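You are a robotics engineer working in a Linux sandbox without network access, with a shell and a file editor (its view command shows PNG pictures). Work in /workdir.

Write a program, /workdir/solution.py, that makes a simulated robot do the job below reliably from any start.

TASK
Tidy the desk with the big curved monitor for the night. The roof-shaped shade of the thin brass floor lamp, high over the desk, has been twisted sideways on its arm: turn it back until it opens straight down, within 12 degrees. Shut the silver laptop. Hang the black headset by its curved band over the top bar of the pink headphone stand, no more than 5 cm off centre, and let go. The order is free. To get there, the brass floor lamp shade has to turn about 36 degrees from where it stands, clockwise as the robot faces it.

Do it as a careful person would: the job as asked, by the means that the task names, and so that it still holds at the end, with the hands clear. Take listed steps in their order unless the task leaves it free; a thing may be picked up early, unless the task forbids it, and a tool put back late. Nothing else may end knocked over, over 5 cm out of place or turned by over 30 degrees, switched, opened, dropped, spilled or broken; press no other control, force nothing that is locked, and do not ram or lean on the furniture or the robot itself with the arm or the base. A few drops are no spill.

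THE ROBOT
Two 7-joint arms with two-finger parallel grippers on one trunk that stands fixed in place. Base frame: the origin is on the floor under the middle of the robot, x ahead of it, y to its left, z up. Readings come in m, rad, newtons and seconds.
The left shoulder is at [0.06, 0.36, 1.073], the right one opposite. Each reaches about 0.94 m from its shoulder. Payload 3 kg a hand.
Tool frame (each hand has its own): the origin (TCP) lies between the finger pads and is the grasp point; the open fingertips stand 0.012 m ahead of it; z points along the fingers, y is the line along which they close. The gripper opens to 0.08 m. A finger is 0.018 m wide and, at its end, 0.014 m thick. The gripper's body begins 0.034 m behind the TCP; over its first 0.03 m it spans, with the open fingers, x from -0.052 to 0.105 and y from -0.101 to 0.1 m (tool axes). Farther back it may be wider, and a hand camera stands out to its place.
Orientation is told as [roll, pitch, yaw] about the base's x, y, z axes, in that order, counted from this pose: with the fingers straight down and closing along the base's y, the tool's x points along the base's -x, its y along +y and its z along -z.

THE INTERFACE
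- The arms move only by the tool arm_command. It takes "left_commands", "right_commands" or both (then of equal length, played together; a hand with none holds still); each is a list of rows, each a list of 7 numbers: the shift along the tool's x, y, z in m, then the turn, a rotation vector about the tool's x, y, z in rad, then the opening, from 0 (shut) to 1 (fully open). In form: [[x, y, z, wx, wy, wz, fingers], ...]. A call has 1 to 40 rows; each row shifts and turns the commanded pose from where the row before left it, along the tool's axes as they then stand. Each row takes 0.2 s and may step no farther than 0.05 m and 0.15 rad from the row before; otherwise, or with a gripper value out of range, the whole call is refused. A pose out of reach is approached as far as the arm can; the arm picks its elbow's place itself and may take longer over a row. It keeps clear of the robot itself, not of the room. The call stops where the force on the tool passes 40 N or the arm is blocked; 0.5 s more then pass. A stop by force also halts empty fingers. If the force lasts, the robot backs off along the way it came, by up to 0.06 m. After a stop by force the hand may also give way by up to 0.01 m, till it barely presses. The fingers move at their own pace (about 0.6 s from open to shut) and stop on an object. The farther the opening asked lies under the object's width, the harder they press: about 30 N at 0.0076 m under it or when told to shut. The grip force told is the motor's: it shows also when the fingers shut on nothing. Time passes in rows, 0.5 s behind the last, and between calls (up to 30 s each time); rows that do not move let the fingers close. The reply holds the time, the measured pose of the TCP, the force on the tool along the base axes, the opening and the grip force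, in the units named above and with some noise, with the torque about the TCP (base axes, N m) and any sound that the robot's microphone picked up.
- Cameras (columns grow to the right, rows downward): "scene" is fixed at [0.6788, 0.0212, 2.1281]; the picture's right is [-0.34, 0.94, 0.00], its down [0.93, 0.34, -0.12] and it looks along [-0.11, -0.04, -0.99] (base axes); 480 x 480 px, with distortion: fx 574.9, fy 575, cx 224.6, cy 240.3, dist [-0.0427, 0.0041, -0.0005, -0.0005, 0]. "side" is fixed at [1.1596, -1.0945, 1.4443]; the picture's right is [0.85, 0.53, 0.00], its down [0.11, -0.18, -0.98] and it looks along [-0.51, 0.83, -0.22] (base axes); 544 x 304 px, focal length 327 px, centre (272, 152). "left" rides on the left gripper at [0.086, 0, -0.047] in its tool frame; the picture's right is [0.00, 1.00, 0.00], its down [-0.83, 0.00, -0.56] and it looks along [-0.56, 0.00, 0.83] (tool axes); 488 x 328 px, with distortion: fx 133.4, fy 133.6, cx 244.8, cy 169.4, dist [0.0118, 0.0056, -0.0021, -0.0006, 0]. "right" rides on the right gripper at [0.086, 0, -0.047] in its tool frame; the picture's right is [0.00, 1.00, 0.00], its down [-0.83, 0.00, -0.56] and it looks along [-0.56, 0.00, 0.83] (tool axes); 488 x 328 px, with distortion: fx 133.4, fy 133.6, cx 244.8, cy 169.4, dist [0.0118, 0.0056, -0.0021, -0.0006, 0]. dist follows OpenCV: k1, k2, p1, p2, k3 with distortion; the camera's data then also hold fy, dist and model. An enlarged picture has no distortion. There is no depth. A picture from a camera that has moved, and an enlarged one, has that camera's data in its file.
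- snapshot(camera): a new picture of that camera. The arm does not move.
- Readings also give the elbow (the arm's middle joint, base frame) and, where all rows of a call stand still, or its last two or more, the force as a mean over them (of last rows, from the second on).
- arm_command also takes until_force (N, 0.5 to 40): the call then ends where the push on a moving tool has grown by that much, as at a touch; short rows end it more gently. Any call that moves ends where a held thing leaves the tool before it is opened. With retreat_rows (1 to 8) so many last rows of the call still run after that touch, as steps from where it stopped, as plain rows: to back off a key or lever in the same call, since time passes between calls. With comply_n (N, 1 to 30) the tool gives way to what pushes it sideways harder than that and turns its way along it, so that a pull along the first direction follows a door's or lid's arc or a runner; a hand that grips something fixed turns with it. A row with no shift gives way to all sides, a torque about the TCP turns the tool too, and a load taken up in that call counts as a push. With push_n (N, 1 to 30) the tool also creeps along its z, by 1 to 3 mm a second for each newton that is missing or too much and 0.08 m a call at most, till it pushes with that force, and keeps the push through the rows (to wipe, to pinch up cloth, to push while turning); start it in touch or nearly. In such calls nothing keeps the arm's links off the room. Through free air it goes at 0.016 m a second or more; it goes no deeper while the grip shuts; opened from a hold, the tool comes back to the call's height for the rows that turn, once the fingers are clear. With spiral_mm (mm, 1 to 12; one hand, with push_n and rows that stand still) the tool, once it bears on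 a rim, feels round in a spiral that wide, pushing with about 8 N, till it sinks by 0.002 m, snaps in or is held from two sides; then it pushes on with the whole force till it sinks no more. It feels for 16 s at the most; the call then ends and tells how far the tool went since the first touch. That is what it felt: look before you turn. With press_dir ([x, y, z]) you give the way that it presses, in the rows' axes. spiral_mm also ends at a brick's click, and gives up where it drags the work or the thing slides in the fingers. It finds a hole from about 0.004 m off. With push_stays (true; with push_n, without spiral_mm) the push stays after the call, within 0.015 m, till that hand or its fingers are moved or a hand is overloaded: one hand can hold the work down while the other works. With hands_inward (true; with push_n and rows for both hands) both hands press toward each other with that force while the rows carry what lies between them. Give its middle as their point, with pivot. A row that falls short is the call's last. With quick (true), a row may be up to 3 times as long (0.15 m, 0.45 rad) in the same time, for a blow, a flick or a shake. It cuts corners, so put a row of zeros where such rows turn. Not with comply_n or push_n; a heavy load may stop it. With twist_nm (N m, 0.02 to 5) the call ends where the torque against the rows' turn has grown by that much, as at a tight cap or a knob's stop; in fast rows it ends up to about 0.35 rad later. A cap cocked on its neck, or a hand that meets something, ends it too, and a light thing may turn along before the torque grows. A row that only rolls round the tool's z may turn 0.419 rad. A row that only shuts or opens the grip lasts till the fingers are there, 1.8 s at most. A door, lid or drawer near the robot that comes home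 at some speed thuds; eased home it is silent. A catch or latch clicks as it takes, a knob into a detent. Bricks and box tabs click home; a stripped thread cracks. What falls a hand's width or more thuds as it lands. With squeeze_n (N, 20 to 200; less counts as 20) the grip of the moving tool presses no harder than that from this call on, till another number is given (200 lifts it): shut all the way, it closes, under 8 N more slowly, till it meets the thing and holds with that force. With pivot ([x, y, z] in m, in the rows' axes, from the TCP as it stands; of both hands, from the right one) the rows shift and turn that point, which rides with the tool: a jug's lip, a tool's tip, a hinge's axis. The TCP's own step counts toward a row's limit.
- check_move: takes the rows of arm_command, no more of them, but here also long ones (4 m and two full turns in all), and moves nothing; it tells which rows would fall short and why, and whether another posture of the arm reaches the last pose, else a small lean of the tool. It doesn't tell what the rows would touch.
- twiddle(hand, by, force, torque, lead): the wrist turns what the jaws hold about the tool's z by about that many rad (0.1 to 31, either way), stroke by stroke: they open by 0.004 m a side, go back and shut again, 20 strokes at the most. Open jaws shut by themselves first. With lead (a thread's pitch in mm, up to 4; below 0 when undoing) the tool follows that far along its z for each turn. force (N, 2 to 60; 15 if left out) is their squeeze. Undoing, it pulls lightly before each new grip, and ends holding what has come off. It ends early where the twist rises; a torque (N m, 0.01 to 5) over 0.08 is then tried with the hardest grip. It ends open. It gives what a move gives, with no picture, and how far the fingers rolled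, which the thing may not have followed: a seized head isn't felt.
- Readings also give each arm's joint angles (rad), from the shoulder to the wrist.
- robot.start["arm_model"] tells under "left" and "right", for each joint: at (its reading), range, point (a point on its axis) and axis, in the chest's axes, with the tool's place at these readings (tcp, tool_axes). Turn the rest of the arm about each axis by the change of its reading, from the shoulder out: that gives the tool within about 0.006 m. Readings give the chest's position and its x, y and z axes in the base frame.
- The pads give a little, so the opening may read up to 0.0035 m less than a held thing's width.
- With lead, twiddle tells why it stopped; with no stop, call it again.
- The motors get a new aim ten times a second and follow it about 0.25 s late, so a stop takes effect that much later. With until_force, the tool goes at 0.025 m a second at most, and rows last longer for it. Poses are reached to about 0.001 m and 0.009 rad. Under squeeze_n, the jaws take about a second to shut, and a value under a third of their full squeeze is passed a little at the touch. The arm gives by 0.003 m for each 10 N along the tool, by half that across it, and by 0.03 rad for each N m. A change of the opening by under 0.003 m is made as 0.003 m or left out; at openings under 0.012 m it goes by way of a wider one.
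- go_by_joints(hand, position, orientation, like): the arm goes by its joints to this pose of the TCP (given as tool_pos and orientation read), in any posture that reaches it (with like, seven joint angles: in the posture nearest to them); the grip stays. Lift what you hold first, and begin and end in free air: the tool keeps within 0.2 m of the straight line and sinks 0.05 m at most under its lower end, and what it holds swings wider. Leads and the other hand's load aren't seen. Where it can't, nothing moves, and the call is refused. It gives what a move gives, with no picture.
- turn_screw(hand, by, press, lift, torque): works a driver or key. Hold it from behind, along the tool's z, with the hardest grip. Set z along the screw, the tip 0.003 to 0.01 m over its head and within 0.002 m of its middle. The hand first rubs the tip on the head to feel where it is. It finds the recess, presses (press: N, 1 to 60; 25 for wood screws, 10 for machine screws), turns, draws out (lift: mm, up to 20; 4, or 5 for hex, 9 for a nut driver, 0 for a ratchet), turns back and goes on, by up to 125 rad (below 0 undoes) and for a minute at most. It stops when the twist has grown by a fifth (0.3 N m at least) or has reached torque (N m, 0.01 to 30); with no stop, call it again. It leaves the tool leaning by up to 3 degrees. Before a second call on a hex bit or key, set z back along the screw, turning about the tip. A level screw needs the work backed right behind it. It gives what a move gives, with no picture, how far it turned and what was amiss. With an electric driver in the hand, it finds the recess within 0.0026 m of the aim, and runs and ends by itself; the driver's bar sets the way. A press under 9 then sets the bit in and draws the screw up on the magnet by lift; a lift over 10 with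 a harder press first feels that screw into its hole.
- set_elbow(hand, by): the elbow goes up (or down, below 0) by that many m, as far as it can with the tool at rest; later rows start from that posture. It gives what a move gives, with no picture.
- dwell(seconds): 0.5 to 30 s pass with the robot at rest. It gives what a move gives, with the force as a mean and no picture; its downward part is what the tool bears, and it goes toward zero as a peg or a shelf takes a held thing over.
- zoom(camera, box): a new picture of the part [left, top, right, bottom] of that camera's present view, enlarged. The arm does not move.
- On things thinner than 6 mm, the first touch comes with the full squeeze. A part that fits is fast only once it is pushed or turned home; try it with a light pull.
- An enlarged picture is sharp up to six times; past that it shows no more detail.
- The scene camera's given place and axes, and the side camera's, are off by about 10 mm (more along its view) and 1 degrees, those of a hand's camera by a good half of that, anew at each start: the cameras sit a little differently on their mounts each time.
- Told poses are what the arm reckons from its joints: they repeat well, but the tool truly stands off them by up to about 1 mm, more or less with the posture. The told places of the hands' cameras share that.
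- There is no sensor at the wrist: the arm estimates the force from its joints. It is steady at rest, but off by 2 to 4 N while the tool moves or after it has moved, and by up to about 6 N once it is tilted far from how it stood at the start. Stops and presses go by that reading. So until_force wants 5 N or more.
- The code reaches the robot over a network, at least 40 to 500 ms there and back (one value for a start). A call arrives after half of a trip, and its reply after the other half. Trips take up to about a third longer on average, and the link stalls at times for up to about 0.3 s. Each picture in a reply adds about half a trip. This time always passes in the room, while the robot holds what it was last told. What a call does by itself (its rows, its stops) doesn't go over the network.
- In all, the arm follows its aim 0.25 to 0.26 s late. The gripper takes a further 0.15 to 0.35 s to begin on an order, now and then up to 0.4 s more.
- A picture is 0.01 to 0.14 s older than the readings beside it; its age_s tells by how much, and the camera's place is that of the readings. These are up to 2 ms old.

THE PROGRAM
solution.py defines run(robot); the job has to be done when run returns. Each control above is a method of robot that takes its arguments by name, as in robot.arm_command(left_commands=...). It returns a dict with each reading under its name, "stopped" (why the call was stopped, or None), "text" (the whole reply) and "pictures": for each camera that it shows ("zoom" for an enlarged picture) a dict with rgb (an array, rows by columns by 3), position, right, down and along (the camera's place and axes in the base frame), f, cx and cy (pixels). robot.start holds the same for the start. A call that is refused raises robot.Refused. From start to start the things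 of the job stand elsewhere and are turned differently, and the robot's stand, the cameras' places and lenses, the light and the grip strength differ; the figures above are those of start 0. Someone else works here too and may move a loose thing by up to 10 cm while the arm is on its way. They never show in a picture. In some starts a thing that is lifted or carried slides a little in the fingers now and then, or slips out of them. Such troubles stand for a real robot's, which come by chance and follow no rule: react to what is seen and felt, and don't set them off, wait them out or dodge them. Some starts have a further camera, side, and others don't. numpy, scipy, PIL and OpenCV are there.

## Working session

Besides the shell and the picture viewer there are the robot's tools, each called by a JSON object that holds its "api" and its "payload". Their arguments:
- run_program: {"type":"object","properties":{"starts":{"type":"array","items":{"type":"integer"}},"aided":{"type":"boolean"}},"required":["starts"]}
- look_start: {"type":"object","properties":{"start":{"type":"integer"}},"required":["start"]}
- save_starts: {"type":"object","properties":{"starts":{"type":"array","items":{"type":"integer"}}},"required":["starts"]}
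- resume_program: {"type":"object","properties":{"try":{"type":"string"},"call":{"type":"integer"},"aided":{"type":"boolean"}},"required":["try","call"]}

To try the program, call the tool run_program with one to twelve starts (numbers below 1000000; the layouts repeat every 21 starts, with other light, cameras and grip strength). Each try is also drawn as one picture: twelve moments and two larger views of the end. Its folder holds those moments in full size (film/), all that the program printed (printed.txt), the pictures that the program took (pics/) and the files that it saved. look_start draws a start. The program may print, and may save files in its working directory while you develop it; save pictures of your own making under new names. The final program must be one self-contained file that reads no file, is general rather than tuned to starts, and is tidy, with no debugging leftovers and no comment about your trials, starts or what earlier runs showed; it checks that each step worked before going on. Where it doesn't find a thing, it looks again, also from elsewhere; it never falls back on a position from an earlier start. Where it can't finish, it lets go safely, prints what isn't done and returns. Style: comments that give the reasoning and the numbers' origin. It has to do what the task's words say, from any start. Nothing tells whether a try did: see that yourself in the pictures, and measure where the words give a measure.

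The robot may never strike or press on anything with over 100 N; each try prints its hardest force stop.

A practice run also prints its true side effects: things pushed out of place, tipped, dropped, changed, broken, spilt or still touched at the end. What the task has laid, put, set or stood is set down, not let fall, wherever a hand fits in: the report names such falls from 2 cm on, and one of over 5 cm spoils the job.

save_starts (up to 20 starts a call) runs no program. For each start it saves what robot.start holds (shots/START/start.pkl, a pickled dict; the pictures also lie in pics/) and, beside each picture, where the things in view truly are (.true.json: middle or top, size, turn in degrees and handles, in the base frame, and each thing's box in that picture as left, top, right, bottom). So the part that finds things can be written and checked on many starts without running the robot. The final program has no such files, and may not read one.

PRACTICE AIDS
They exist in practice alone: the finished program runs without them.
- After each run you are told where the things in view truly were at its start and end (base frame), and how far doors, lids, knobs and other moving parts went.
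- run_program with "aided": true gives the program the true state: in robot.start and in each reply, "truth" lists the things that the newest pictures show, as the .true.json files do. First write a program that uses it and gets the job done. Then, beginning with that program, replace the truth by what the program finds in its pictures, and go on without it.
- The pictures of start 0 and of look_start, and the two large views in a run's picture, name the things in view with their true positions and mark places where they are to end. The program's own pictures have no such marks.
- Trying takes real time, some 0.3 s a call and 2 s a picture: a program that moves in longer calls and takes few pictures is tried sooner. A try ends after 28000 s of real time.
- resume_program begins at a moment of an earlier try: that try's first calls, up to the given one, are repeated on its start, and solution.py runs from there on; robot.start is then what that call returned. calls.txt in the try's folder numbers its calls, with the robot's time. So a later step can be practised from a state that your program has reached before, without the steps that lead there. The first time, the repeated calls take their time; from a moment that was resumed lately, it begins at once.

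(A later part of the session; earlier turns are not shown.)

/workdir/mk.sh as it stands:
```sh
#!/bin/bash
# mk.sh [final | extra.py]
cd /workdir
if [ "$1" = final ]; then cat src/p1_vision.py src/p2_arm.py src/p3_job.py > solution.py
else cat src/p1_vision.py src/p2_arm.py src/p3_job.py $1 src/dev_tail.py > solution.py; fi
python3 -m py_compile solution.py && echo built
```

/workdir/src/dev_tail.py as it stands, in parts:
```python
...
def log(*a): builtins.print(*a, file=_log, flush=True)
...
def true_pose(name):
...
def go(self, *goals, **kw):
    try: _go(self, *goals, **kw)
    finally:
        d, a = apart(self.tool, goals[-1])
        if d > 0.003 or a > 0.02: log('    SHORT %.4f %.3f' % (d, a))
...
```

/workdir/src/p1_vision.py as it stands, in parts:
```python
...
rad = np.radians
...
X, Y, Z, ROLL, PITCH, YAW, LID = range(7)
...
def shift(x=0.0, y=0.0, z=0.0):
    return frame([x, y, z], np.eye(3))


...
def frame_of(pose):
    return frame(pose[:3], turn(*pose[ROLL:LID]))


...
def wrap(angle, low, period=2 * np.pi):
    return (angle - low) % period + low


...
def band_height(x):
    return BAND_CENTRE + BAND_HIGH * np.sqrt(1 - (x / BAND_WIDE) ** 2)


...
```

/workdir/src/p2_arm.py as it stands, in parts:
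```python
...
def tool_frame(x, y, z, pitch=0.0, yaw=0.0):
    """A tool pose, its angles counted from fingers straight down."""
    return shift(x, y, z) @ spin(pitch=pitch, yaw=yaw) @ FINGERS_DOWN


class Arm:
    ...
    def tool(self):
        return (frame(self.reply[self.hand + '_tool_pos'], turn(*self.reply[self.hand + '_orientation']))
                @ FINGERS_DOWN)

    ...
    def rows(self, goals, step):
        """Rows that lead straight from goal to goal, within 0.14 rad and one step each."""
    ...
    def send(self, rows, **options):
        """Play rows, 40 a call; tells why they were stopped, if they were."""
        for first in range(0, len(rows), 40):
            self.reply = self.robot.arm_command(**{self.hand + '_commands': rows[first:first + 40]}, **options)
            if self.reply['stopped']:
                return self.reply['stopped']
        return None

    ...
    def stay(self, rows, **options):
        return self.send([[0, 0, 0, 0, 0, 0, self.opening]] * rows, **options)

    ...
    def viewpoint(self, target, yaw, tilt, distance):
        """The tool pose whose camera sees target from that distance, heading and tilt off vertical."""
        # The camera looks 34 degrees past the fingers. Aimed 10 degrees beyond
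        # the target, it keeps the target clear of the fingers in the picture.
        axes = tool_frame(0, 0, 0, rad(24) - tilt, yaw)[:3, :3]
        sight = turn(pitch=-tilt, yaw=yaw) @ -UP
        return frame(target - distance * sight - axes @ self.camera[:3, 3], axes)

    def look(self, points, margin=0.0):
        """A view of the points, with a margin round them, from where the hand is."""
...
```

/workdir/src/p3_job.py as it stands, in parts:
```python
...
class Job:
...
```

```bash
cd /workdir && cut -c1-260 runs/009_start20/log.txt; ls runs/009_start20 runs/009_start20/film
```

```text
  #1 R 8 {} t 2.2 [0.3013, -0.4191, 1.3492] [0.0, -45.0, 0.0] F [0.4, 1.7, 1.9] gap 0.08 q [0.3, -1.4, -0.2, 2.5, -0.4, 1.2, 0.2] E [-0.22, -0.47, 1.2]  
  #2 L 6 {} t 4.1 [0.3, 0.2199, 1.3505] [0.0, -45.0, -0.0] F [0.4, 0.2, -0.9] gap 0.08 q [0.5, -1.2, 0.2, 2.5, -0.3, 1.2, 0.6] E [-0.18, 0.48, 1.26]  
SEARCH lamp shade [3, 4] [0.89 0.64] err [6.4, 5.5, 1.9, -0.7, -0.0, -0.3, 0.0]  5.1s
  #5 R 6 {} t 8.5 [0.2992, -0.4208, 1.3512] [0.0, -0.0, 0.0] F [0.1, 0.3, -0.2] gap 0.08 q [0.3, -0.9, -0.3, 2.0, -0.2, 2.0, 0.1] E [-0.11, -0.45, 1.34]  
  #6 L 8 {} t 10.7 [0.5472, 0.1863, 1.4813] [0.0, -41.0, -50.0] F [-0.1, 1.4, -0.5] gap 0.08 q [1.1, -0.4, -0.6, 1.6, 0.1, 1.2, -0.5] E [0.07, 0.43, 1.39]  
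  #8 L 8 {} t 13.0 [0.4569, -0.0415, 1.4587] [-0.0, -46.0, 12.0] F [0.5, 0.7, -1.8] gap 0.08 q [0.8, -0.0, 0.2, 1.3, -0.7, 1.5, 1.2] E [0.09, 0.3, 1.39]  
  #10 L 4 {} t 14.7 [0.4337, 0.0461, 1.3428] [1.0, -71.0, -9.0] F [0.6, 0.6, -0.2] gap 0.08 q [0.7, -0.6, 0.1, 2.4, -1.2, 0.6, 1.4] E [-0.03, 0.44, 1.38]  
FIT lamp shade [7, 9, 11] [0.65 0.92 0.67] err [1.2, -5.6, 1.7, -0.2, -0.0, 0.1, 0.0]  moved [-5.3, -11.1, -0.2, 0.4, 0.0, 0.3, 0.0] mounts [-2.7, 3.5, 2.4, -2.8, 9.7, 3.5, 0.0, 0.0, 0.0, 0.0, 0.0, 0.0]
  #12 L 3 {} t 16.2 [0.4671, 0.0373, 1.2928] [91.0, -78.0, -91.0] F [1.1, 0.3, 1.9] gap 0.04 q [0.6, -0.5, 0.3, 2.4, -1.8, 0.8, 1.9] E [-0.02, 0.38, 1.39]  
  #13 L 7 {'until_force': 12} t 20.8 [0.5698, 0.0376, 1.2924] [90.0, -78.0, -90.0] F [-0.8, 0.2, -0.2] gap 0.04 q [0.5, -0.2, 0.2, 2.2, -2.0, 0.7, 1.9] E [0.05, 0.35, 1.4]  
  #14 L 1 {} t 22.2 [0.5693, 0.0387, 1.2929] [90.0, -78.0, -90.0] F [1.2, 0.9, 0.9] gap 0.0019 q [0.5, -0.3, 0.2, 2.2, -2.0, 0.7, 1.9] E [0.05, 0.35, 1.4]  
  #15 L 12 {} t 25.1 [0.5696, 0.0423, 1.3152] [90.0, -42.0, -90.0] F [0.3, 2.6, -1.3] gap 0.0019 q [0.4, -0.3, 0.2, 2.2, -1.9, 0.7, 1.2] E [0.05, 0.35, 1.4]  
  #16 L 1 {} t 26.1 [0.5694, 0.0414, 1.3155] [90.0, -42.0, -90.0] F [0.6, 0.2, -0.6] gap 0.024 q [0.4, -0.3, 0.2, 2.2, -1.9, 0.7, 1.2] E [0.05, 0.35, 1.4]  
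  #17 L 6 {} t 27.9 [0.4597, 0.0416, 1.315] [90.0, -42.0, -90.0] F [1.4, 0.1, 1.0] gap 0.024 q [0.5, -0.5, 0.3, 2.4, -1.7, 0.8, 1.2] E [-0.04, 0.39, 1.38]  
  #18 L 7 {} t 29.8 [0.4269, 0.0421, 1.3559] [-1.0, -71.0, -7.0] F [2.1, -0.8, -0.1] gap 0.0797 q [0.7, -0.6, 0.1, 2.3, -1.1, 0.6, 1.4] E [-0.04, 0.43, 1.38]  
  #20 L 4 {} t 31.4 [0.4517, -0.0464, 1.4696] [0.0, -46.0, 12.0] F [0.7, 1.7, -0.9] gap 0.0797 q [0.7, -0.0, 0.3, 1.3, -0.7, 1.6, 1.1] E [0.1, 0.29, 1.39]  
FIT lamp shade [19, 21] [0.93 0.81] err [3.8, -7.2, 3.4, -0.0, -0.0, 0.4, 0.0]  moved [1.6, -3.6, 1.7, -0.4, -0.0, 0.3, 0.0] mounts [-3.1, 4.4, 2.9, -3.1, 10.1, 5.3, 0.0, 0.0, 0.0, 0.0, 0.0, 0.0]
  #22 L 9 {} t 34.0 [0.3016, 0.2202, 1.3497] [0.0, -0.0, -0.0] F [1.2, 1.5, -0.4] gap 0.0797 q [0.8, -0.7, -0.1, 2.0, -0.1, 1.9, 0.7] E [-0.04, 0.48, 1.36]  
  #23 R 1 {} t 34.7 [0.2999, -0.4208, 1.3496] [-0.0, 0.0, 0.0] F [-1.3, 1.3, 1.0] gap 0.08 q [0.3, -0.9, -0.3, 2.0, -0.2, 2.0, 0.1] E [-0.11, -0.44, 1.34]  
  #24 L 1 {} t 35.5 [0.3, 0.2201, 1.3501] [0.0, 0.0, 0.0] F [1.9, 1.9, -0.9] gap 0.0797 q [0.8, -0.7, -0.1, 2.0, -0.1, 1.9, 0.7] E [-0.04, 0.47, 1.36]  
SEARCH headphone stand [25, 26] [0.75 0.6 ] err [3.8, -0.3, 2.7, 0.1, 0.9, 3.6, 0.0]  4.0s
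  #27 R 1 {} t 39.7 [0.2997, -0.4194, 1.3496] [0.0, 0.0, 0.0] F [-0.6, 1.0, 1.3] gap 0.08 q [0.3, -0.9, -0.3, 2.0, -0.2, 2.0, 0.1] E [-0.11, -0.44, 1.34]  
  #28 L 8 {} t 42.0 [0.39, 0.1055, 1.0794] [-0.0, -11.0, 35.0] F [0.4, 1.8, -1.5] gap 0.0797 q [0.6, -0.4, 0.1, 2.5, -0.2, 1.0, 1.4] E [0.01, 0.39, 1.39]  
  #30 L 5 {} t 43.8 [0.4216, 0.1696, 1.0958] [-0.0, 0.0, 0.0] F [-1.1, 0.0, -0.4] gap 0.0797 q [0.7, -0.4, -0.2, 2.5, -0.1, 1.1, 0.6] E [0.02, 0.41, 1.39]  
  #32 L 9 {} t 46.5 [0.4469, 0.2643, 1.0618] [0.0, -11.0, -70.0] F [-0.5, 0.7, 0.7] gap 0.0797 q [0.8, -0.6, -0.6, 2.6, -0.2, 0.9, -0.8] E [0.01, 0.49, 1.37]  
FIT headphone stand [29, 31, 33] [0.98 0.98 0.83] err [2.7, -0.7, 2.9, 0.1, -0.4, -0.3, 0.0]  moved [-1.2, -0.4, 0.2, -0.0, -1.3, -3.8, 0.0] mounts [2.6, 4.5, 3.8, 2.1, 3.9, 8.4, 0.0, 0.0, 0.0, 0.0, 0.0, 0.0]
  #34 R 1 {} t 47.5 [0.3004, -0.4196, 1.3506] [-0.0, 0.0, -0.0] F [0.1, 2.3, -0.1] gap 0.08 q [0.3, -0.9, -0.2, 2.0, -0.2, 2.0, 0.1] E [-0.11, -0.44, 1.34]  
  #35 L 9 {} t 49.9 [0.2998, 0.2199, 1.3504] [0.0, -0.0, 0.0] F [0.7, 1.1, -2.4] gap 0.0797 q [0.5, -0.7, 0.0, 2.0, 0.0, 1.9, 0.5] E [-0.07, 0.43, 1.36]  
SEARCH headset [36, 37] [0.9  0.97] err [0.5, -0.3, -2.2, -0.1, 0.0, 0.5, 0.0] ('tilt', 0) 7.9s
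  #38 R 1 {} t 58.3 [0.3003, -0.4197, 1.3496] [-0.0, 0.0, 0.0] F [0.1, 0.4, 0.9] gap 0.08 q [0.3, -0.9, -0.3, 2.0, -0.2, 2.0, 0.1] E [-0.11, -0.44, 1.34]  
  #39 L 9 {} t 60.6 [0.4346, -0.0114, 1.1179] [0.0, 10.0, 0.0] F [-0.1, 2.6, -1.1] gap 0.0797 q [0.6, -0.0, 0.2, 1.9, 0.1, 1.4, 0.7] E [0.12, 0.31, 1.39]  
  #41 L 9 {} t 63.1 [0.4308, 0.0441, 1.1111] [0.0, 1.0, -70.0] F [0.7, 0.8, -0.4] gap 0.0797 q [0.6, -0.2, 0.1, 2.2, 0.0, 1.2, -0.5] E [0.07, 0.34, 1.4]  
FIT headset [40, 42] [0.96 0.9 ] err [1.1, -1.2, -2.9, -0.0, 0.0, -0.1, 0.0] ('tilt', 0) moved [0.6, -0.8, -0.7, 0.1, 0.0, -0.6, 0.0] mounts [3.3, 3.2, 3.6, 2.2, 3.7, 8.6, 0.0, 0.0, 0.0, 0.0, 0.0, 0.0]
  #43 L 4 {} t 64.7 [0.4505, -0.0388, 0.978] [-0.0, 0.0, -90.0] F [0.2, 2.6, 0.5] gap 0.0477 q [0.6, 0.1, 0.2, 2.1, -0.0, 0.9, -0.8] E [0.16, 0.27, 1.37]  
FIT headset [44] [0.87] err [0.7, -2.7, -2.9, 0.1, 0.1, -0.2, 0.0] ('tilt', 0) moved [-0.2, -1.5, 0.0, 0.2, 0.0, -0.0, 0.0]
  #45 L 5 {} t 66.5 [0.4507, -0.0402, 0.8889] [0.0, -0.0, -90.0] F [0.4, 1.3, -0.4] gap 0.0477 q [0.7, 0.3, 0.1, 2.2, -0.1, 0.6, -0.7] E [0.19, 0.24, 1.35]  
FIT headset [46] [0.76] err [0.3, -2.8, -2.9, 0.0, 0.1, -0.3, 0.0] ('tilt', 0) moved [-0.5, -0.0, 0.0, -0.1, 0.0, -0.1, 0.0]
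  #47 L 1 {} t 67.8 [0.4507, -0.0403, 0.889] [0.0, -0.0, -90.0] F [0.3, 1.0, -0.5] gap 0.0157 q [0.7, 0.3, 0.1, 2.2, -0.1, 0.6, -0.7] E [0.19, 0.24, 1.35]  
    truth headset [0.451, -0.01, 0.813] -> [0.45, -0.011, 0.846] -180.0 0
  #48 L 4 {} t 69.2 [0.4509, -0.0406, 0.9218] [0.0, -0.0, -90.0] F [1.0, 0.8, -4.5] gap 0.0157 q [0.7, 0.2, 0.1, 2.2, -0.0, 0.7, -0.7] E [0.17, 0.26, 1.36]  
FIT headset [49] [0.78] err [0.8, -2.2, -2.1, -0.3, -0.3, -0.1, 0.0] ('tilt', 0) moved [0.0, -0.2, 0.0, -0.3, -0.3, 0.0, 0.0]
    truth headset [0.45, -0.011, 0.845] -> [0.498, 0.03, 0.844] -90.0 7
  #50 L 20 {} t 73.9 [0.5177, 0.0286, 0.9255] [1.0, 0.0, -0.0] F [-0.2, 0.0, -2.7] gap 0.0157 q [0.7, 0.2, -0.1, 2.1, 0.0, 0.8, 0.6] E [0.18, 0.26, 1.36]  
  #51 R 10 {} t 76.5 [0.3815, -0.2036, 1.0869] [-0.0, -36.0, 72.0] F [0.0, 0.9, 2.8] gap 0.08 q [0.9, -1.0, -0.7, 2.9, -0.2, 0.7, -0.7] E [-0.04, -0.59, 1.29]  
FIT headset [52, 53] [0.84 0.9 ] err [1.8, 0.1, -2.9, 0.4, -7.1, -0.5, 0.0] ('tilt', 7) moved [16.5, 0.4, -5.3, -0.0, -7.2, 0.1, 0.0]
FIT headphone stand [54, 55] [0.98 0.78] err [3.0, 0.0, 1.5, 0.4, 0.2, 0.2, 0.0]  moved [0.3, 0.7, -1.4, 0.3, 0.6, 0.4, 0.0]
    truth headset [0.498, 0.03, 0.844] -> [0.489, 0.169, 0.849] -90.0 0
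  #56 L 10 {} t 79.7 [0.5184, 0.1693, 0.9281] [1.0, 7.0, 0.0] F [-0.1, 1.1, -3.7] gap 0.0157 q [0.5, 0.1, -0.1, 2.3, 0.1, 0.8, 0.3] E [0.17, 0.31, 1.38]  
FIT headset [57, 58] [0.92 0.92] err [0.7, -0.0, -2.0, 0.0, -0.0, 0.3, 0.0] ('tilt', 0) moved [-0.5, 0.0, 0.4, 0.0, -0.0, 0.2, 0.0]
    truth headset [0.489, 0.17, 0.849] -> [0.49, 0.17, 0.84] -90.0 0
  #59 L 2 {} t 81.0 [0.5193, 0.1694, 0.9185] [1.0, 7.0, 0.0] F [-0.5, 1.3, -2.1] gap 0.0157 q [0.5, 0.1, -0.1, 2.3, 0.1, 0.8, 0.3] E [0.17, 0.31, 1.38]  
    truth headset [0.49, 0.17, 0.84] -> [0.489, 0.17, 0.828] -90.0 0
  #60 L 8 {'until_force': 6} t 83.1 [0.5186, 0.1696, 0.907] [1.0, 8.0, 0.0] F [-0.9, 2.1, -1.6] gap 0.0157 q [0.5, 0.2, -0.1, 2.3, 0.1, 0.8, 0.3] E [0.18, 0.3, 1.37] stopped in row 8 (left hand): the force on the tool changed by as much as was asked; the c 
  #61 L 1 {} t 84.6 [0.5186, 0.1696, 0.907] [1.0, 8.0, 0.0] F [-0.5, 1.9, -0.1] gap 0.0237 q [0.5, 0.2, -0.1, 2.3, 0.1, 0.8, 0.3] E [0.18, 0.3, 1.37]  
  #62 L 1 {} t 85.7 [0.5186, 0.1696, 0.907] [1.0, 8.0, 0.0] F [-0.4, 1.7, -0.1] gap 0.0637 q [0.5, 0.2, -0.1, 2.3, 0.1, 0.8, 0.3] E [0.18, 0.3, 1.37]  
  #63 L 5 {} t 87.3 [0.5177, 0.1698, 0.9965] [1.0, 7.0, 0.0] F [-0.8, 1.2, -2.1] gap 0.0637 q [0.5, 0.0, -0.1, 2.2, 0.0, 1.0, 0.4] E [0.14, 0.33, 1.39]  
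FIT headset [64, 65] [0.84 0.47] err [0.9, 0.1, -3.0, 0.1, -0.3, 0.2, 0.0] ('tilt', 0) moved [-0.3, -0.4, -1.0, -0.1, -0.5, -0.1, 0.0]
  #66 R 10 {} t 90.3 [0.2999, -0.4196, 1.3492] [0.0, -0.0, -0.0] F [0.0, 2.1, -0.6] gap 0.08 q [0.3, -0.9, -0.3, 2.0, -0.2, 2.0, 0.1] E [-0.11, -0.44, 1.34]  
  #67 L 11 {} t 93.1 [0.2993, 0.2206, 1.3498] [-0.0, -0.0, 0.0] F [1.2, 1.5, -2.7] gap 0.0637 q [0.5, -0.7, -0.0, 2.0, 0.0, 1.9, 0.5] E [-0.07, 0.44, 1.36]  
  #68 R 1 {} t 93.9 [0.3001, -0.4207, 1.3502] [0.0, -0.0, -0.0] F [0.1, 1.2, -0.4] gap 0.08 q [0.3, -0.9, -0.3, 2.0, -0.2, 2.0, 0.1] E [-0.11, -0.44, 1.34]  
  #69 L 1 {} t 94.6 [0.3003, 0.2202, 1.3499] [0.0, 0.0, -0.0] F [0.3, 2.2, -2.0] gap 0.0637 q [0.5, -0.7, 0.0, 2.0, -0.0, 1.9, 0.5] E [-0.07, 0.44, 1.36]  
SEARCH laptop [70, 71] [0.84 0.98] err [0.9, -1.1, -3.0, 0.0, 0.0, 0.2, -0.3]  80.4s
  #72 L 1 {} t 123.5 [0.3004, 0.2203, 1.3499] [0.0, 0.0, -0.0] F [0.0, 2.1, -1.5] gap 0.0637 q [0.5, -0.7, -0.0, 2.0, -0.0, 1.9, 0.5] E [-0.07, 0.44, 1.36]  
  #73 R 11 {} t 127.1 [0.6029, -0.1445, 1.2153] [-0.0, -4.0, -60.0] F [-0.8, 1.0, 0.0] gap 0.08 q [0.3, 0.1, 0.2, 1.6, -0.1, 1.5, 1.5] E [0.16, -0.32, 1.38]  
    SHORT 0.0032 0.007
  #75 R 6 {} t 129.7 [0.4295, -0.1732, 1.148] [0.0, -24.0, -20.0] F [-0.3, 0.8, -0.2] gap 0.08 q [0.4, -0.6, 0.2, 2.5, -0.3, 1.0, 1.0] E [-0.05, -0.39, 1.38]  
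  #77 R 6 {} t 131.6 [0.5348, -0.3269, 1.191] [0.0, -8.0, 25.0] F [0.7, 2.4, -0.8] gap 0.08 q [0.6, -0.4, -0.4, 2.2, -0.1, 1.2, -0.3] E [0.04, -0.42, 1.39]  
FIT laptop [74, 76, 78] [0.76 0.77 0.8 ] err [1.3, 0.4, -1.4, 0.0, 0.0, 0.4, -0.3]  moved [0.4, 1.5, 1.6, 0.0, 0.0, 0.2, -0.1] mounts [3.3, 3.2, 3.6, 2.2, 3.7, 8.6, 0.4, -9.8, -2.5, 5.3, -4.8, -2.7]
  #79 R 9 {} t 134.2 [0.7682, -0.3094, 0.9866] [-0.0, 0.0, 62.0] F [0.0, 1.3, 1.0] gap 0.04 q [0.4, 0.6, -0.5, 1.5, 0.3, 1.1, -1.2] E [0.3, -0.29, 1.28]  
  #80 R 4 {'until_force': 12} t 136.7 [0.7576, -0.3022, 0.94] [5.0, -0.0, 62.0] F [1.9, 0.1, -0.1] gap 0.04 q [0.4, 0.7, -0.4, 1.4, 0.3, 1.2, -1.2] E [0.31, -0.29, 1.27]  
  #81 R 1 {} t 138.1 [0.7575, -0.3022, 0.9396] [7.0, 0.0, 62.0] F [4.8, -0.3, 0.1] gap 0.007 q [0.4, 0.7, -0.4, 1.4, 0.4, 1.2, -1.2] E [0.32, -0.29, 1.27]  
  #82 R 3 {'push_n': 20} t 139.2 [0.7575, -0.3022, 0.9396] [6.0, 0.0, 62.0] F [2.5, -0.4, 17.7] gap 0.007 q [0.4, 0.7, -0.4, 1.4, 0.3, 1.2, -1.2] E [0.32, -0.29, 1.27]  
  #83 R 40 {'push_n': 20} t 147.8 [0.6264, -0.2325, 0.9235] [-28.0, -1.0, 62.0] F [-4.4, 0.1, 20.1] gap 0.005 q [1.1, 0.4, -0.9, 2.3, -0.3, 0.2, -0.5] E [0.18, -0.24, 1.35]  
  #84 R 12 {'push_n': 20} t 150.8 [0.5933, -0.2147, 0.8993] [-39.0, -1.0, 62.0] F [-5.0, 1.2, 21.7] gap 0.005 q [1.5, 0.6, -1.2, 2.5, -0.3, -0.0, -0.2] E [0.14, -0.16, 1.31]  
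  #85 R 1 {} t 152.8 [0.5932, -0.2147, 0.8993] [-40.0, -1.0, 62.0] F [1.6, 1.3, 1.6] gap 0.0318 q [1.5, 0.6, -1.2, 2.5, -0.3, -0.0, -0.2] E [0.14, -0.16, 1.31]  
  #86 R 2 {} t 153.9 [0.575, -0.2079, 0.9301] [-37.0, 1.0, 62.0] F [0.8, 1.3, -0.2] gap 0.0318 q [1.7, 0.5, -1.4, 2.5, -0.4, 0.1, -0.3] E [0.12, -0.19, 1.34]  
    SHORT 0.0078 0.022
  #87 R 7 {} t 155.9 [0.6215, -0.23, 0.9216] [-0.0, -0.0, 63.0] F [0.1, 0.7, 1.2] gap 0.0 q [0.9, 0.4, -0.7, 2.1, 0.3, 0.8, -1.1] E [0.21, -0.26, 1.35]  
  #88 R 17 {} t 159.8 [0.5418, -0.1888, 0.7672] [0.0, 0.0, 62.0] F [-1.8, 3.3, 6.3] gap 0.0 q [0.9, 0.6, -0.4, 2.3, 0.6, 0.4, -1.2] E [0.24, -0.21, 1.3]  
  #89 R 6 {'push_n': 27} t 161.6 [0.5417, -0.1885, 0.7539] [0.0, 0.0, 62.0] F [-9.9, 2.5, 27.9] gap 0.0 q [0.8, 0.6, -0.4, 2.3, 0.6, 0.4, -1.2] E [0.25, -0.2, 1.29]  ['heard: thud']
  #90 R 6 {'push_n': 27} t 163.4 [0.5417, -0.1885, 0.7539] [0.0, 0.0, 62.0] F [-9.9, 2.6, 27.7] gap 0.0 q [0.8, 0.6, -0.4, 2.3, 0.6, 0.4, -1.2] E [0.25, -0.2, 1.29]  
  #91 R 4 {} t 164.7 [0.5419, -0.1901, 0.8634] [0.0, 0.0, 62.0] F [0.2, 2.1, -0.4] gap 0.0 q [1.0, 0.3, -0.6, 2.3, 0.3, 0.6, -1.0] E [0.19, -0.25, 1.35]  
    SHORT 0.0106 0.004
  #92 R 6 {} t 166.5 [0.5154, -0.3003, 1.0603] [-0.0, -6.0, 40.0] F [-0.1, 1.6, -1.1] gap 0.08 q [0.9, -0.4, -0.7, 2.4, -0.3, 0.9, -0.4] E [0.06, -0.45, 1.39]  
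  #94 R 8 {} t 168.8 [0.47, -0.1739, 1.0473] [0.0, -11.0, -20.0] F [-0.3, 0.5, -0.1] gap 0.08 q [0.7, -0.3, -0.3, 2.5, -0.3, 0.8, 1.0] E [0.05, -0.4, 1.4]  
  #96 R 11 {} t 171.8 [0.3033, -0.4201, 1.351] [0.0, 0.0, 0.0] F [1.0, 1.5, 1.2] gap 0.08 q [0.7, -0.9, -0.4, 2.0, -0.3, 2.0, 0.3] E [-0.08, -0.52, 1.32]  
    SHORT 0.0034 0.008
runs/009_start20:
calls.txt
dump.pkl
film
film.png
log.txt
pics
printed.txt
solution.py

runs/009_start20/film:
00_0s.png
01_15s.png
02_26s.png
03_31s.png
04_46s.png
05_65s.png
06_80s.png
07_93s.png
08_132s.png
09_139s.png
10_156s.png
11_172s.png
```

```bash
cd /workdir && grep -n -A12 "FIT headset" runs/009_start21/log.txt | cut -c1-330 | sed -n 1,40p; cat runs/009_start21/calls.txt | sed -n 30,50p | cut -c1-250; cat off.py tile.py; cat m1.py
```

```text
33:FIT headset [40, 42] [0.98 0.9 ] err [1.8, 0.5, -0.6, -0.1, 0.2, -0.1, 0.0] ('tilt', 0) moved [0.3, -3.0, 2.5, -0.7, 0.1, -0.4, 0.0] mounts [7.5, 10.2, -0.4, 10.8, -6.0, 2.7, 0.0, 0.0, 0.0, 0.0, 0.0, 0.0]
34-  #43 L 4 {} t 64.8 [0.415, 0.0205, 0.9808] [-0.0, 1.0, -99.0] F [-0.7, 0.7, -0.1] gap 0.0477 q [0.8, -0.0, -0.1, 2.4, -0.0, 0.8, -1.0] E [0.11, 0.31, 1.39]  
35:FIT headset [44] [0.81] err [0.6, -1.9, -0.6, 0.3, 0.1, -0.1, 0.0] ('tilt', 0) moved [-0.9, -2.4, -0.0, 0.4, -0.0, -0.0, 0.0]
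36-  #45 L 5 {} t 66.5 [0.4134, 0.0173, 0.8902] [1.0, 0.0, -99.0] F [-1.1, -0.4, 0.4] gap 0.0477 q [0.8, 0.1, -0.0, 2.4, 0.0, 0.6, -1.0] E [0.15, 0.27, 1.38]  
37:FIT headset [46] [0.83] err [-0.3, -2.0, -0.8, 0.3, 0.3, -0.0, 0.0] ('tilt', 0) moved [-1.0, 0.1, -0.1, -0.1, 0.2, 0.1, 0.0]
38-  #47 L 1 {} t 68.5 [0.4133, 0.0175, 0.8906] [1.0, 0.0, -99.0] F [0.1, -0.1, -0.3] gap 0.0158 q [0.8, 0.1, -0.0, 2.4, 0.0, 0.6, -1.0] E [0.15, 0.27, 1.38]  
39-    truth headset [0.418, 0.048, 0.813] -> [0.399, 0.048, 0.811] -8.0 11
40-  #48 L 4 {} t 69.8 [0.4132, 0.0175, 0.9226] [1.0, 0.0, -99.0] F [-0.4, 1.4, -1.2] gap 0.0 q [0.8, 0.1, -0.0, 2.4, -0.0, 0.6, -1.0] E [0.13, 0.29, 1.38] stopped in row 4 (left hand): the held thing left the tool; the commanded pose is now the  
41-PRINT Not done: the left hand was stopped: stopped in row 4 (left hand): the held thing left the tool; the commanded pose is now the measured one
42-    truth headset [0.399, 0.048, 0.811] -> [0.25, 0.078, 0.08] -174.0 98
43-  #49 R 1 {} t 70.5 [0.2999, -0.4199, 1.3495] [-0.0, 0.0, -0.0] F [0.0, -0.1, 0.4] gap 0.08 q [0.4, -0.9, -0.3, 2.0, -0.2, 2.0, 0.1] E [-0.11, -0.46, 1.33]  ['heard: thud']
44-    truth headset [0.25, 0.078, 0.08] -> [0.265, 0.07, 0.056] -166.0 125
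45-  #50 L 13 {} t 73.8 [0.2995, 0.2205, 1.35] [0.0, -0.0, 0.0] F [0.8, -0.6, -1.9] gap 0.0 q [0.4, -0.7, 0.1, 2.0, 0.0, 1.9, 0.5] E [-0.08, 0.42, 1.36]  
46-SEARCH laptop [51, 52] [0.81 0.98] err [3.8, 2.8, -6.3, 0.0, 0.0, 0.5, -0.2]  71.2s
47-    truth headset [0.265, 0.07, 0.056] -> [0.267, 0.066, 0.056] -167.0 125
48-  #53 L 1 {} t 102.3 [0.2999, 0.2204, 1.3499] [0.0, 0.0, 0.0] F [-0.5, -0.8, -1.6] gap 0.0 q [0.4, -0.7, 0.1, 2.0, 0.0, 1.9, 0.5] E [-0.08, 0.42, 1.36]  
49-    truth headset [0.267, 0.066, 0.056] -> [0.271, 0.054, 0.057] -166.0 125
30 44.4 s arm_command
31 44.5 s zoom
32 46.9 s arm_command
33 46.9 s zoom
34 47.8 s arm_command
35 50.4 s arm_command
36 50.4 s zoom
37 50.5 s zoom
38 58.6 s arm_command
39 60.8 s arm_command
40 60.8 s zoom
41 63.2 s arm_command
42 63.3 s zoom
43 64.8 s arm_command
44 64.8 s zoom
45 66.5 s arm_command
46 66.5 s zoom
47 68.5 s arm_command
48 69.8 s arm_command
49 70.5 s arm_command
50 73.8 s arm_command
import numpy as np, cv2, json, glob, os
from scipy.spatial.transform import Rotation as Rot
from scipy.optimize import least_squares
def load(f):
    j=json.load(open(f.replace('.png','.json')))
    p={k:(np.array(v) if isinstance(v,list) else v) for k,v in j.items()}
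    p['rgb']=cv2.imread(f)[:,:,::-1].copy(); p['file']=f
    return p
def frame(p, d=np.zeros(6)):
    R=np.array([p['right'],p['down'],p['along']]).T
    U,_,Vt=np.linalg.svd(R); R=U@Vt
    return p['position']+R@d[:3], R@Rot.from_rotvec(d[3:]).as_matrix()
def Kmat(p): return np.array([[p['f'],0,p['cx']],[0,p.get('fy',p['f']),p['cy']],[0,0,1.]])
def norm_pts(p,uv,off=0.0):
    uv=np.array(uv,float).reshape(-1,1,2)+off
    x=cv2.undistortPointsIter(uv,Kmat(p),p.get('dist',np.zeros(5)),None,None,(3,30,1e-9)).reshape(-1,2)
    x=np.c_[x,np.ones(len(x))]
    return x/np.linalg.norm(x,axis=1,keepdims=True)
def proj(p,P,d=np.zeros(6),off=0.0):
    c,R=frame(p,d); q=(np.atleast_2d(P)-c)@R
    return cv2.projectPoints(q.astype(float),np.zeros(3),np.zeros(3),Kmat(p),p.get('dist',np.zeros(5)))[0].reshape(-1,2)-off
def triang(obs,off=0.0):
    A=np.zeros((3,3));b=np.zeros(3)
    for p,uv,d in obs:
        c,R=frame(p,d); r=R@norm_pts(p,[uv],off)[0]; M=np.eye(3)-np.outer(r,r); A+=M;b+=M@c
    X=np.linalg.solve(A,b)
    return X,[float(np.round(np.linalg.norm(proj(p,X,d,off)[0]-uv),1)) for p,uv,d in obs]
def handeye(pics,off=0.0,verbose=True):
    sift=cv2.SIFT_create(contrastThreshold=0.015)
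    F=[]
    for p in pics:
        g=cv2.cvtColor(p['rgb'],cv2.COLOR_RGB2GRAY)
        g=cv2.createCLAHE(2.0,(4,4)).apply(g)
        k,dsc=sift.detectAndCompute(g,None)
        uv=np.array([x.pt for x in k])-0.25
        F.append((norm_pts(p,uv,off),dsc))
    M=[]
    bf=cv2.BFMatcher()
    for i in range(len(pics)):
        for j in range(i):
            if np.linalg.norm(pics[i]['position']-pics[j]['position'])<0.03: continue
            m=[a for a,b in bf.knnMatch(F[i][1],F[j][1],k=2) if a.distance<0.75*b.distance]
            if len(m)<5: continue
            M.append((i,j,F[i][0][[a.queryIdx for a in m]],F[j][0][[a.trainIdx for a in m]]))
    def res(d):
        fr=[frame(p,d) for p in pics]; out=[]
        for i,j,a,b in M:
            ra,rb=a@fr[i][1].T,b@fr[j][1].T; t=fr[j][0]-fr[i][0]; t/=np.linalg.norm(t)
            na,nb=np.cross(t,ra),np.cross(t,rb)
            out.append((na*rb).sum(1)/np.sqrt((na**2).sum(1)+(nb**2).sum(1)+1e-4))
        return np.concatenate(out)
    d=np.zeros(6)
    for s in (0.02,0.005,0.002,0.001):
        keep=np.abs(res(d))<4*s
        r=least_squares(lambda d:res(d)[keep]/s,d,loss='cauchy',x_scale=0.01); d=r.x
    cov=np.linalg.inv(r.jac.T@r.jac)
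    if verbose: print('n',keep.sum(),len(keep),'d',np.round(d*1000,2),'sd',np.round(np.sqrt(np.diag(cov))*1000,2),'med',np.median(np.abs(res(d)[keep]))*1000)
    return d
import sys, cv2, numpy as np
def tile(files, out, cols=3, w=520, h=400, label=True):
    ims=[]
    for f in files:
        im = cv2.imread(f) if isinstance(f,str) else f
        s=min(w/im.shape[1], h/im.shape[0])
        im=cv2.resize(im,None,fx=s,fy=s,interpolation=cv2.INTER_CUBIC if s>1 else cv2.INTER_AREA)
        c=np.zeros((h,w,3),np.uint8); c[:min(h,im.shape[0]),:min(w,im.shape[1])]=im[:h,:w]
        if label and isinstance(f,str): cv2.putText(c,f.replace('runs/','').replace('/pics',''),(3,14),0,0.45,(0,255,255),1)
        ims.append(c)
    while len(ims)%cols: ims.append(np.zeros_like(ims[0]))
    cv2.imwrite(out,np.vstack([np.hstack(ims[i:i+cols]) for i in range(0,len(ims),cols)]))
if __name__=='__main__':
    out=sys.argv[1]; cols=int(sys.argv[2]); w=int(sys.argv[3]); h=int(sys.argv[4])
    tile(sys.argv[5:],out,cols,w,h)
from fitdev import *
import pickle
np.set_printoptions(precision=4,suppress=True,linewidth=200)
f=lambda i:'runs/003_start0/pics/%03d_zoom.png'%i
sv=[V(f(i),'left',pink) for i in (20,25,30,34)]+[V(f(i),'right',pink) for i in (52,56,51)]
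lv=[V(f(i),'left',brass) for i in (6,10,13,17)]
hv=[V(f(i),'left',dark) for i in (21,26,31,35)]+[V(f(i),'right',dark) for i in (51,55)]
def stand(x):
    px,py,pz,yaw,tilt,r,t,po,pr,bx,bz,sl,hl,hw,ht=x[:15]
    parts=[lathe([(r-.002,0),(r,.002),(r,t-.002),(r-.002,t)]), lathe([(pr,t),(pr,.168)],12)+[po,0,0], rbox([hl,hw,ht],.002)@rotm([0,-sl,0]).T+[bx,0,bz]]
    R=rotm([0,0,yaw])@rotm([0,tilt,0]); return [p@R.T+[px,py,pz] for p in parts]
def lamp(x):
    px,py,pz,yaw,ang,L,y0,z0,y1,z1,cr,cl,cx=x[15:28]
    parts=[]
    Rx=rotm([ang,0,0])
    for s in (-1,1):
        a,b=np.array([0,s*y0,z0]),np.array([0,s*y1,z1]); n=np.cross([1,0,0],b-a); n*=0.001/np.linalg.norm(n)
        parts.append(np.array([p+k*n+[dx,0,0] for p in(a,b) for k in(-1,1) for dx in(-L,0)])@Rx.T)
    parts.append(lathe([(cr,cx),(cr,cl)])[:,[2,0,1]])
    parts.append(np.array([[0,0,z0],[0,-y1,z1],[0,y1,z1]])@Rx.T)
    R=rotm([0,0,yaw]); return [p@R.T+[px,py,pz] for p in parts]
def headset(x):
    px,py,pz,yaw,lean,cr,cy,ct,rr,ba,bb,bz,tr=x[28:41]
    parts=[]
    prof=[(cr-rr+rr*np.cos(a),s*(ct-rr+rr*np.sin(a))) for s in(-1,1) for a in np.linspace(0,np.pi/2,4)]
    for s in(-1,1): parts.append(lathe(prof)[:,[0,2,1]]+[0,s*cy,cr])
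    A=np.linspace(0,np.pi,13); rings=[]
    for a in A:
        n=np.array([0,bb*np.cos(a),ba*np.sin(a)]); n/=np.linalg.norm(n); c=np.array([0,ba*np.cos(a),bz+bb*np.sin(a)])
        q=ring(tr,12); rings.append(c+q[:,:1]*[1,0,0]+q[:,1:2]*n)
    rings=[rings[0]-[0,0,bz-2*cr+.005]]+rings+[rings[-1]-[0,0,bz-2*cr+.005]]
    parts+=[np.vstack(r) for r in zip(rings,rings[1:])]
    R=rotm([0,0,yaw])@rotm([0,lean,0]); return [p@R.T+[px,py,pz] for p in parts]
x=np.array([.528,.22,.721,0,0,.052,.009,.012,.005,-.01,.165,.5,.04,.014,.003,  .802,.06,1.31,0,-.628,.18,.002,.035,.052,-.012,.026,.07,.0,  .417,.048,.72,-.157,0,.042,.07,.015,.008,.07,.075,.10,.009])
sig=np.array([.01,.01,.002,.05,.02]+[.005]*6+[.2]+[.005]*3+[.002,.002,.002,.01,.02]+[.01]*8+[.01,.01,.002,.05,.02]+[.005]*8)
mounts={'left':np.zeros(6),'right':np.zeros(6)}
items=[(stand,sv,.1,.5),(lamp,lv,.15,0),(headset,hv,.2,0)]
x=fit(items,x,sig,mounts,reaches=(25,20,15,15,10,10,6,6,4,4,3,3,2,2))
print('stand px,py,pz,yaw,tilt,r,t,po,pr,bx,bz,sl,hl,hw,ht',x[:15]);print('lamp px,py,pz,yaw,ang,L,y0,z0,y1,z1,cr,cl,cx',x[15:28]);print('hs px,py,pz,yaw,lean,cr,cy,ct,rr,ba,bb,bz,tr',x[28:]);print(mounts)
pickle.dump((x,mounts),open('m1.pkl','wb'))
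tile(sum([draw(s,x,v,mounts) for s,v,_,_ in items],[]),'view/a.png',4,488,327)
```

```bash
cd /workdir && cat > e6.py <<'EOF'


def run(robot):
    job = Job(robot); arm = job.left; w = job.right
    h = true_pose('headset'); h[YAW] = wrap(h[YAW], rad(-135), np.pi)
    s = true_pose('headphone stand')
    log(h, s)
    def T():
        t = _T['headset']; log('   T', t['centre'], t.get('yaw'), t.get('tilt'), 'tool', arm.tool[:3, 3], 'gap', arm.gap)
    grasp = frame_of(h) @ tool_frame(0.028, 0, band_height(0.028) - 0.013)
    arm.opening = 0.6
    arm.go(shift(z=0.1) @ grasp); arm.go(grasp, step=0.02); T()
    top = (frame_of(h) @ [0, 0, 0.12, 1])[:3]
    w.go(w.viewpoint(top, rad(72), rad(75), 0.34), within=np.inf)
    arm.opening = 0.1; arm.stay(5); T()
    w.look(top[None], 0.07); arm.look(top[None], 0.05)
    for k in range(4):
        arm.send(arm.rows([shift(z=0.004 * (k + 1)) @ grasp], 0.01)); T()
    w.look(top[None], 0.07)
    for k in range(4):
        arm.send(arm.rows([shift(x=0.015 * (k + 1), z=0.016) @ grasp], 0.01)); T()
    w.look(top[None], 0.1)
    for k in range(4):
        arm.send(arm.rows([shift(x=0.06, z=0.016 + 0.004 * (k + 1)) @ grasp], 0.01)); T()
    w.look(top[None], 0.1)
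    for k in range(4):
        arm.send(arm.rows([shift(x=0.06, y=-0.01 * k, z=0.032) @ grasp], 0.01)); T()
    w.look(top[None], 0.1)
EOF
./mk.sh e6.py
```

```text
built
```

{"api": "run_program", "payload": {"starts": [21], "aided": true}}

```text
start 21: the program ran to its end; ended at 25 s after 26 calls; force stops 0; side effects: headset is still touched; picture: runs/010_start21/film.png
truly, at the start (base frame, m): brass floor lamp shade middle [0.711, 0.067, 1.32], turned to -36.0 degrees (shut -40.0, open 40.0); silver laptop lid middle [0.786, -0.242, 0.844], turned to 104.1 degrees (shut 0.0, open 130.0); headset middle [0.417, 0.048, 0.813], turned -9.0 degrees; headphone stand middle [0.528, 0.22, 0.812], turned -90.0 degrees
truly, at the end (base frame, m): brass floor lamp shade middle [0.711, 0.067, 1.32], turned to -36.0 degrees (shut -40.0, open 40.0); silver laptop lid middle [0.786, -0.242, 0.844], turned to 104.1 degrees (shut 0.0, open 130.0); headset middle [0.468, -0.008, 0.84], turned 9.0 degrees; headphone stand middle [0.528, 0.22, 0.812], turned -90.0 degrees; desk calendar middle [0.7, 0.14, 0.79], turned -100.0 degrees; silver laptop middle [0.66, -0.175, 0.726], turned -118.0 degrees; sticky note pad middle [0.5, 0.33, 0.724], turned -175.0 degrees; silver laptop power button middle [0.674, -0.35, 0.733], slid to -0.0 (shut 0.0, open 0.002)
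truly, parts that move: brass floor lamp shade turns from -40 (shut) to 40 (open) degrees: -36 at the start, -36 to -36 on the way, -36 at the end; silver laptop lid turns from 0 (shut) to 130 (open) degrees: 104.1 at the start, 104.1 to 104.1 on the way, 104.1 at the end; silver laptop power button slides from 0 (shut) to 2 (open) mm: -0 at the start, -0 to -0 on the way, -0 at the end
```

```bash
cd /workdir && cut -c1-200 runs/010_start21/log.txt | grep -v "^    truth"; python3 tile.py view/a.png 3 520 400 runs/010_start21/pics/*_zoom.png
```

```text
[ 0.417   0.048   0.762   0.      0.     -1.7279  0.    ] [ 0.528   0.22    0.721   0.     -0.0209  0.      0.    ]
  #1 L 14 {} t 3.4 [0.4111, 0.0205, 0.9788] [0.0, 0.0, -99.0] F [0.2, -0.6, -0.9] gap 0.048 q [0.8, -0.0, 0.0, 2.4, -0.0, 0.8, -1.0] E [0.11, 0.31, 1.39]  
  #2 L 6 {} t 5.1 [0.413, 0.0204, 0.8774] [-0.0, -0.0, -99.0] F [-0.9, -0.8, 0.1] gap 0.048 q [0.7, 0.2, 0.0, 2.4, 0.0, 0.5, -1.0] E [0.16, 0.27, 1.37]  
   T [0.417, 0.048, 0.813] -9.0 0 tool [0.413  0.0204 0.8774] gap 0.048
  #3 R 12 {} t 9.1 [0.3391, -0.1756, 1.0551] [4.0, -46.0, 62.0] F [-0.4, -2.0, -0.2] gap 0.08 q [-0.5, -1.4, 0.8, 3.0, 1.6, 1.5, -1.6] E [-0.17, -0.17, 1.2]  ['right hand out of reach, approached as f
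    SHORT 0.0492 0.147
  #4 L 5 {} t 11.0 [0.413, 0.0197, 0.8771] [-0.0, -0.0, -99.0] F [-0.3, -0.5, -3.2] gap 0.0084 q [0.7, 0.2, 0.0, 2.4, 0.0, 0.5, -1.0] E [0.16, 0.27, 1.37] stopped in row 5 (left hand): the held thing 
   T [0.417, 0.041, 0.814] -10.0 1 tool [0.413  0.0197 0.8771] gap 0.0084
  #7 L 1 {} t 11.9 [0.413, 0.0208, 0.8815] [-0.0, -0.0, -99.0] F [-0.7, -0.1, -2.6] gap 0.0084 q [0.7, 0.2, 0.0, 2.4, 0.0, 0.6, -1.0] E [0.15, 0.27, 1.37]  
   T [0.416, 0.038, 0.816] -10.0 2 tool [0.413  0.0208 0.8815] gap 0.0084
  #8 L 1 {} t 12.6 [0.4122, 0.0196, 0.8868] [0.0, 0.0, -99.0] F [0.6, -0.3, -4.4] gap 0.0084 q [0.7, 0.1, 0.0, 2.4, -0.0, 0.6, -1.0] E [0.15, 0.27, 1.37]  
   T [0.415, 0.032, 0.82] -10.0 6 tool [0.4122 0.0196 0.8868] gap 0.0084
  #9 L 1 {} t 13.4 [0.4121, 0.0209, 0.8897] [0.0, 0.0, -99.0] F [-0.2, -0.7, -5.8] gap 0.0084 q [0.7, 0.1, 0.0, 2.4, -0.0, 0.6, -0.9] E [0.15, 0.28, 1.38]  
   T [0.415, 0.031, 0.822] -10.0 7 tool [0.4121 0.0209 0.8897] gap 0.0084
  #10 L 1 {} t 14.1 [0.4126, 0.0201, 0.8946] [0.0, -0.0, -99.0] F [-0.6, -0.4, -4.4] gap 0.0084 q [0.7, 0.1, 0.0, 2.4, 0.0, 0.6, -1.0] E [0.15, 0.28, 1.38]  
   T [0.414, 0.026, 0.826] -10.0 10 tool [0.4126 0.0201 0.8946] gap 0.0084
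  #12 L 2 {} t 15.2 [0.4285, 0.0204, 0.8935] [0.0, 0.0, -99.0] F [-1.4, 0.4, -2.4] gap 0.0084 q [0.7, 0.2, 0.0, 2.4, -0.0, 0.6, -1.0] E [0.16, 0.27, 1.37]  
   T [0.426, 0.026, 0.825] -5.0 9 tool [0.4285 0.0204 0.8935] gap 0.0084
  #13 L 2 {} t 16.1 [0.4425, 0.0209, 0.8948] [-0.0, 0.0, -99.0] F [-1.3, -0.8, -2.5] gap 0.0084 q [0.7, 0.2, 0.0, 2.4, 0.0, 0.6, -1.0] E [0.16, 0.27, 1.37]  
   T [0.438, 0.025, 0.826] -2.0 11 tool [0.4425 0.0209 0.8948] gap 0.0084
  #14 L 2 {} t 17.1 [0.4571, 0.0202, 0.8942] [0.0, -0.0, -99.0] F [-0.9, -1.8, -3.5] gap 0.0084 q [0.7, 0.2, 0.0, 2.3, 0.0, 0.6, -1.0] E [0.17, 0.27, 1.37]  
   T [0.452, 0.024, 0.825] 4.0 10 tool [0.4571 0.0202 0.8942] gap 0.0084
  #15 L 2 {} t 18.0 [0.4726, 0.02, 0.8937] [0.0, -0.0, -99.0] F [-0.6, -1.6, -2.9] gap 0.0084 q [0.7, 0.2, 0.0, 2.3, 0.0, 0.6, -1.0] E [0.18, 0.26, 1.36]  
   T [0.466, 0.023, 0.825] 9.0 10 tool [0.4726 0.02   0.8937] gap 0.0084
  #17 L 1 {} t 18.8 [0.4726, 0.0202, 0.8985] [-0.0, 0.0, -99.0] F [-1.4, -0.8, -4.2] gap 0.0081 q [0.7, 0.2, 0.0, 2.3, 0.0, 0.7, -1.0] E [0.18, 0.26, 1.36]  
   T [0.467, 0.022, 0.829] 9.0 10 tool [0.4726 0.0202 0.8985] gap 0.0081
  #18 L 1 {} t 19.6 [0.4727, 0.0205, 0.9022] [0.0, 0.0, -99.0] F [0.4, -0.4, -5.4] gap 0.0081 q [0.7, 0.2, -0.0, 2.3, -0.0, 0.7, -1.0] E [0.17, 0.27, 1.36]  
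   T [0.467, 0.022, 0.833] 9.0 10 tool [0.4727 0.0205 0.9022] gap 0.0081
  #19 L 1 {} t 20.3 [0.4727, 0.0206, 0.9064] [0.0, -0.0, -99.0] F [-1.0, -0.3, -5.4] gap 0.0084 q [0.7, 0.2, 0.0, 2.3, 0.0, 0.7, -1.0] E [0.17, 0.27, 1.37]  
   T [0.468, 0.022, 0.837] 9.0 11 tool [0.4727 0.0206 0.9064] gap 0.0084
  #20 L 1 {} t 21.1 [0.4727, 0.0206, 0.9097] [-0.0, -0.0, -99.0] F [-1.6, -1.4, -5.5] gap 0.0081 q [0.7, 0.2, 0.0, 2.3, 0.0, 0.7, -1.0] E [0.17, 0.27, 1.37]  
   T [0.467, 0.021, 0.841] 9.0 11 tool [0.4727 0.0206 0.9097] gap 0.0081
  #22 L 1 {} t 22.1 [0.4728, 0.0197, 0.9104] [0.0, -0.0, -99.0] F [-1.4, -0.7, -3.8] gap 0.0081 q [0.7, 0.2, 0.0, 2.3, 0.0, 0.7, -1.0] E [0.17, 0.27, 1.37]  
   T [0.468, 0.021, 0.841] 9.0 11 tool [0.4728 0.0197 0.9104] gap 0.0081
  #23 L 1 {} t 22.9 [0.4721, 0.0108, 0.9101] [-0.0, 0.0, -99.0] F [-0.5, -0.2, -4.1] gap 0.0081 q [0.7, 0.2, 0.0, 2.2, -0.0, 0.7, -1.0] E [0.17, 0.26, 1.36]  
   T [0.467, 0.012, 0.841] 9.0 10 tool [0.4721 0.0108 0.9101] gap 0.0081
  #24 L 2 {} t 23.8 [0.4732, -0.0004, 0.9107] [-0.0, 0.0, -99.0] F [0.0, 0.4, -3.0] gap 0.0084 q [0.7, 0.2, 0.0, 2.2, -0.0, 0.7, -1.0] E [0.18, 0.26, 1.36]  
   T [0.468, 0.001, 0.841] 9.0 10 tool [ 0.4732 -0.0004  0.9107] gap 0.0084
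  #25 L 1 {} t 24.6 [0.4728, -0.0088, 0.9096] [-0.0, -0.0, -99.0] F [-0.4, -0.5, -3.7] gap 0.0084 q [0.7, 0.2, 0.0, 2.2, -0.0, 0.7, -1.0] E [0.18, 0.26, 1.36]  
   T [0.468, -0.008, 0.84] 9.0 11 tool [ 0.4728 -0.0088  0.9096] gap 0.0084
```

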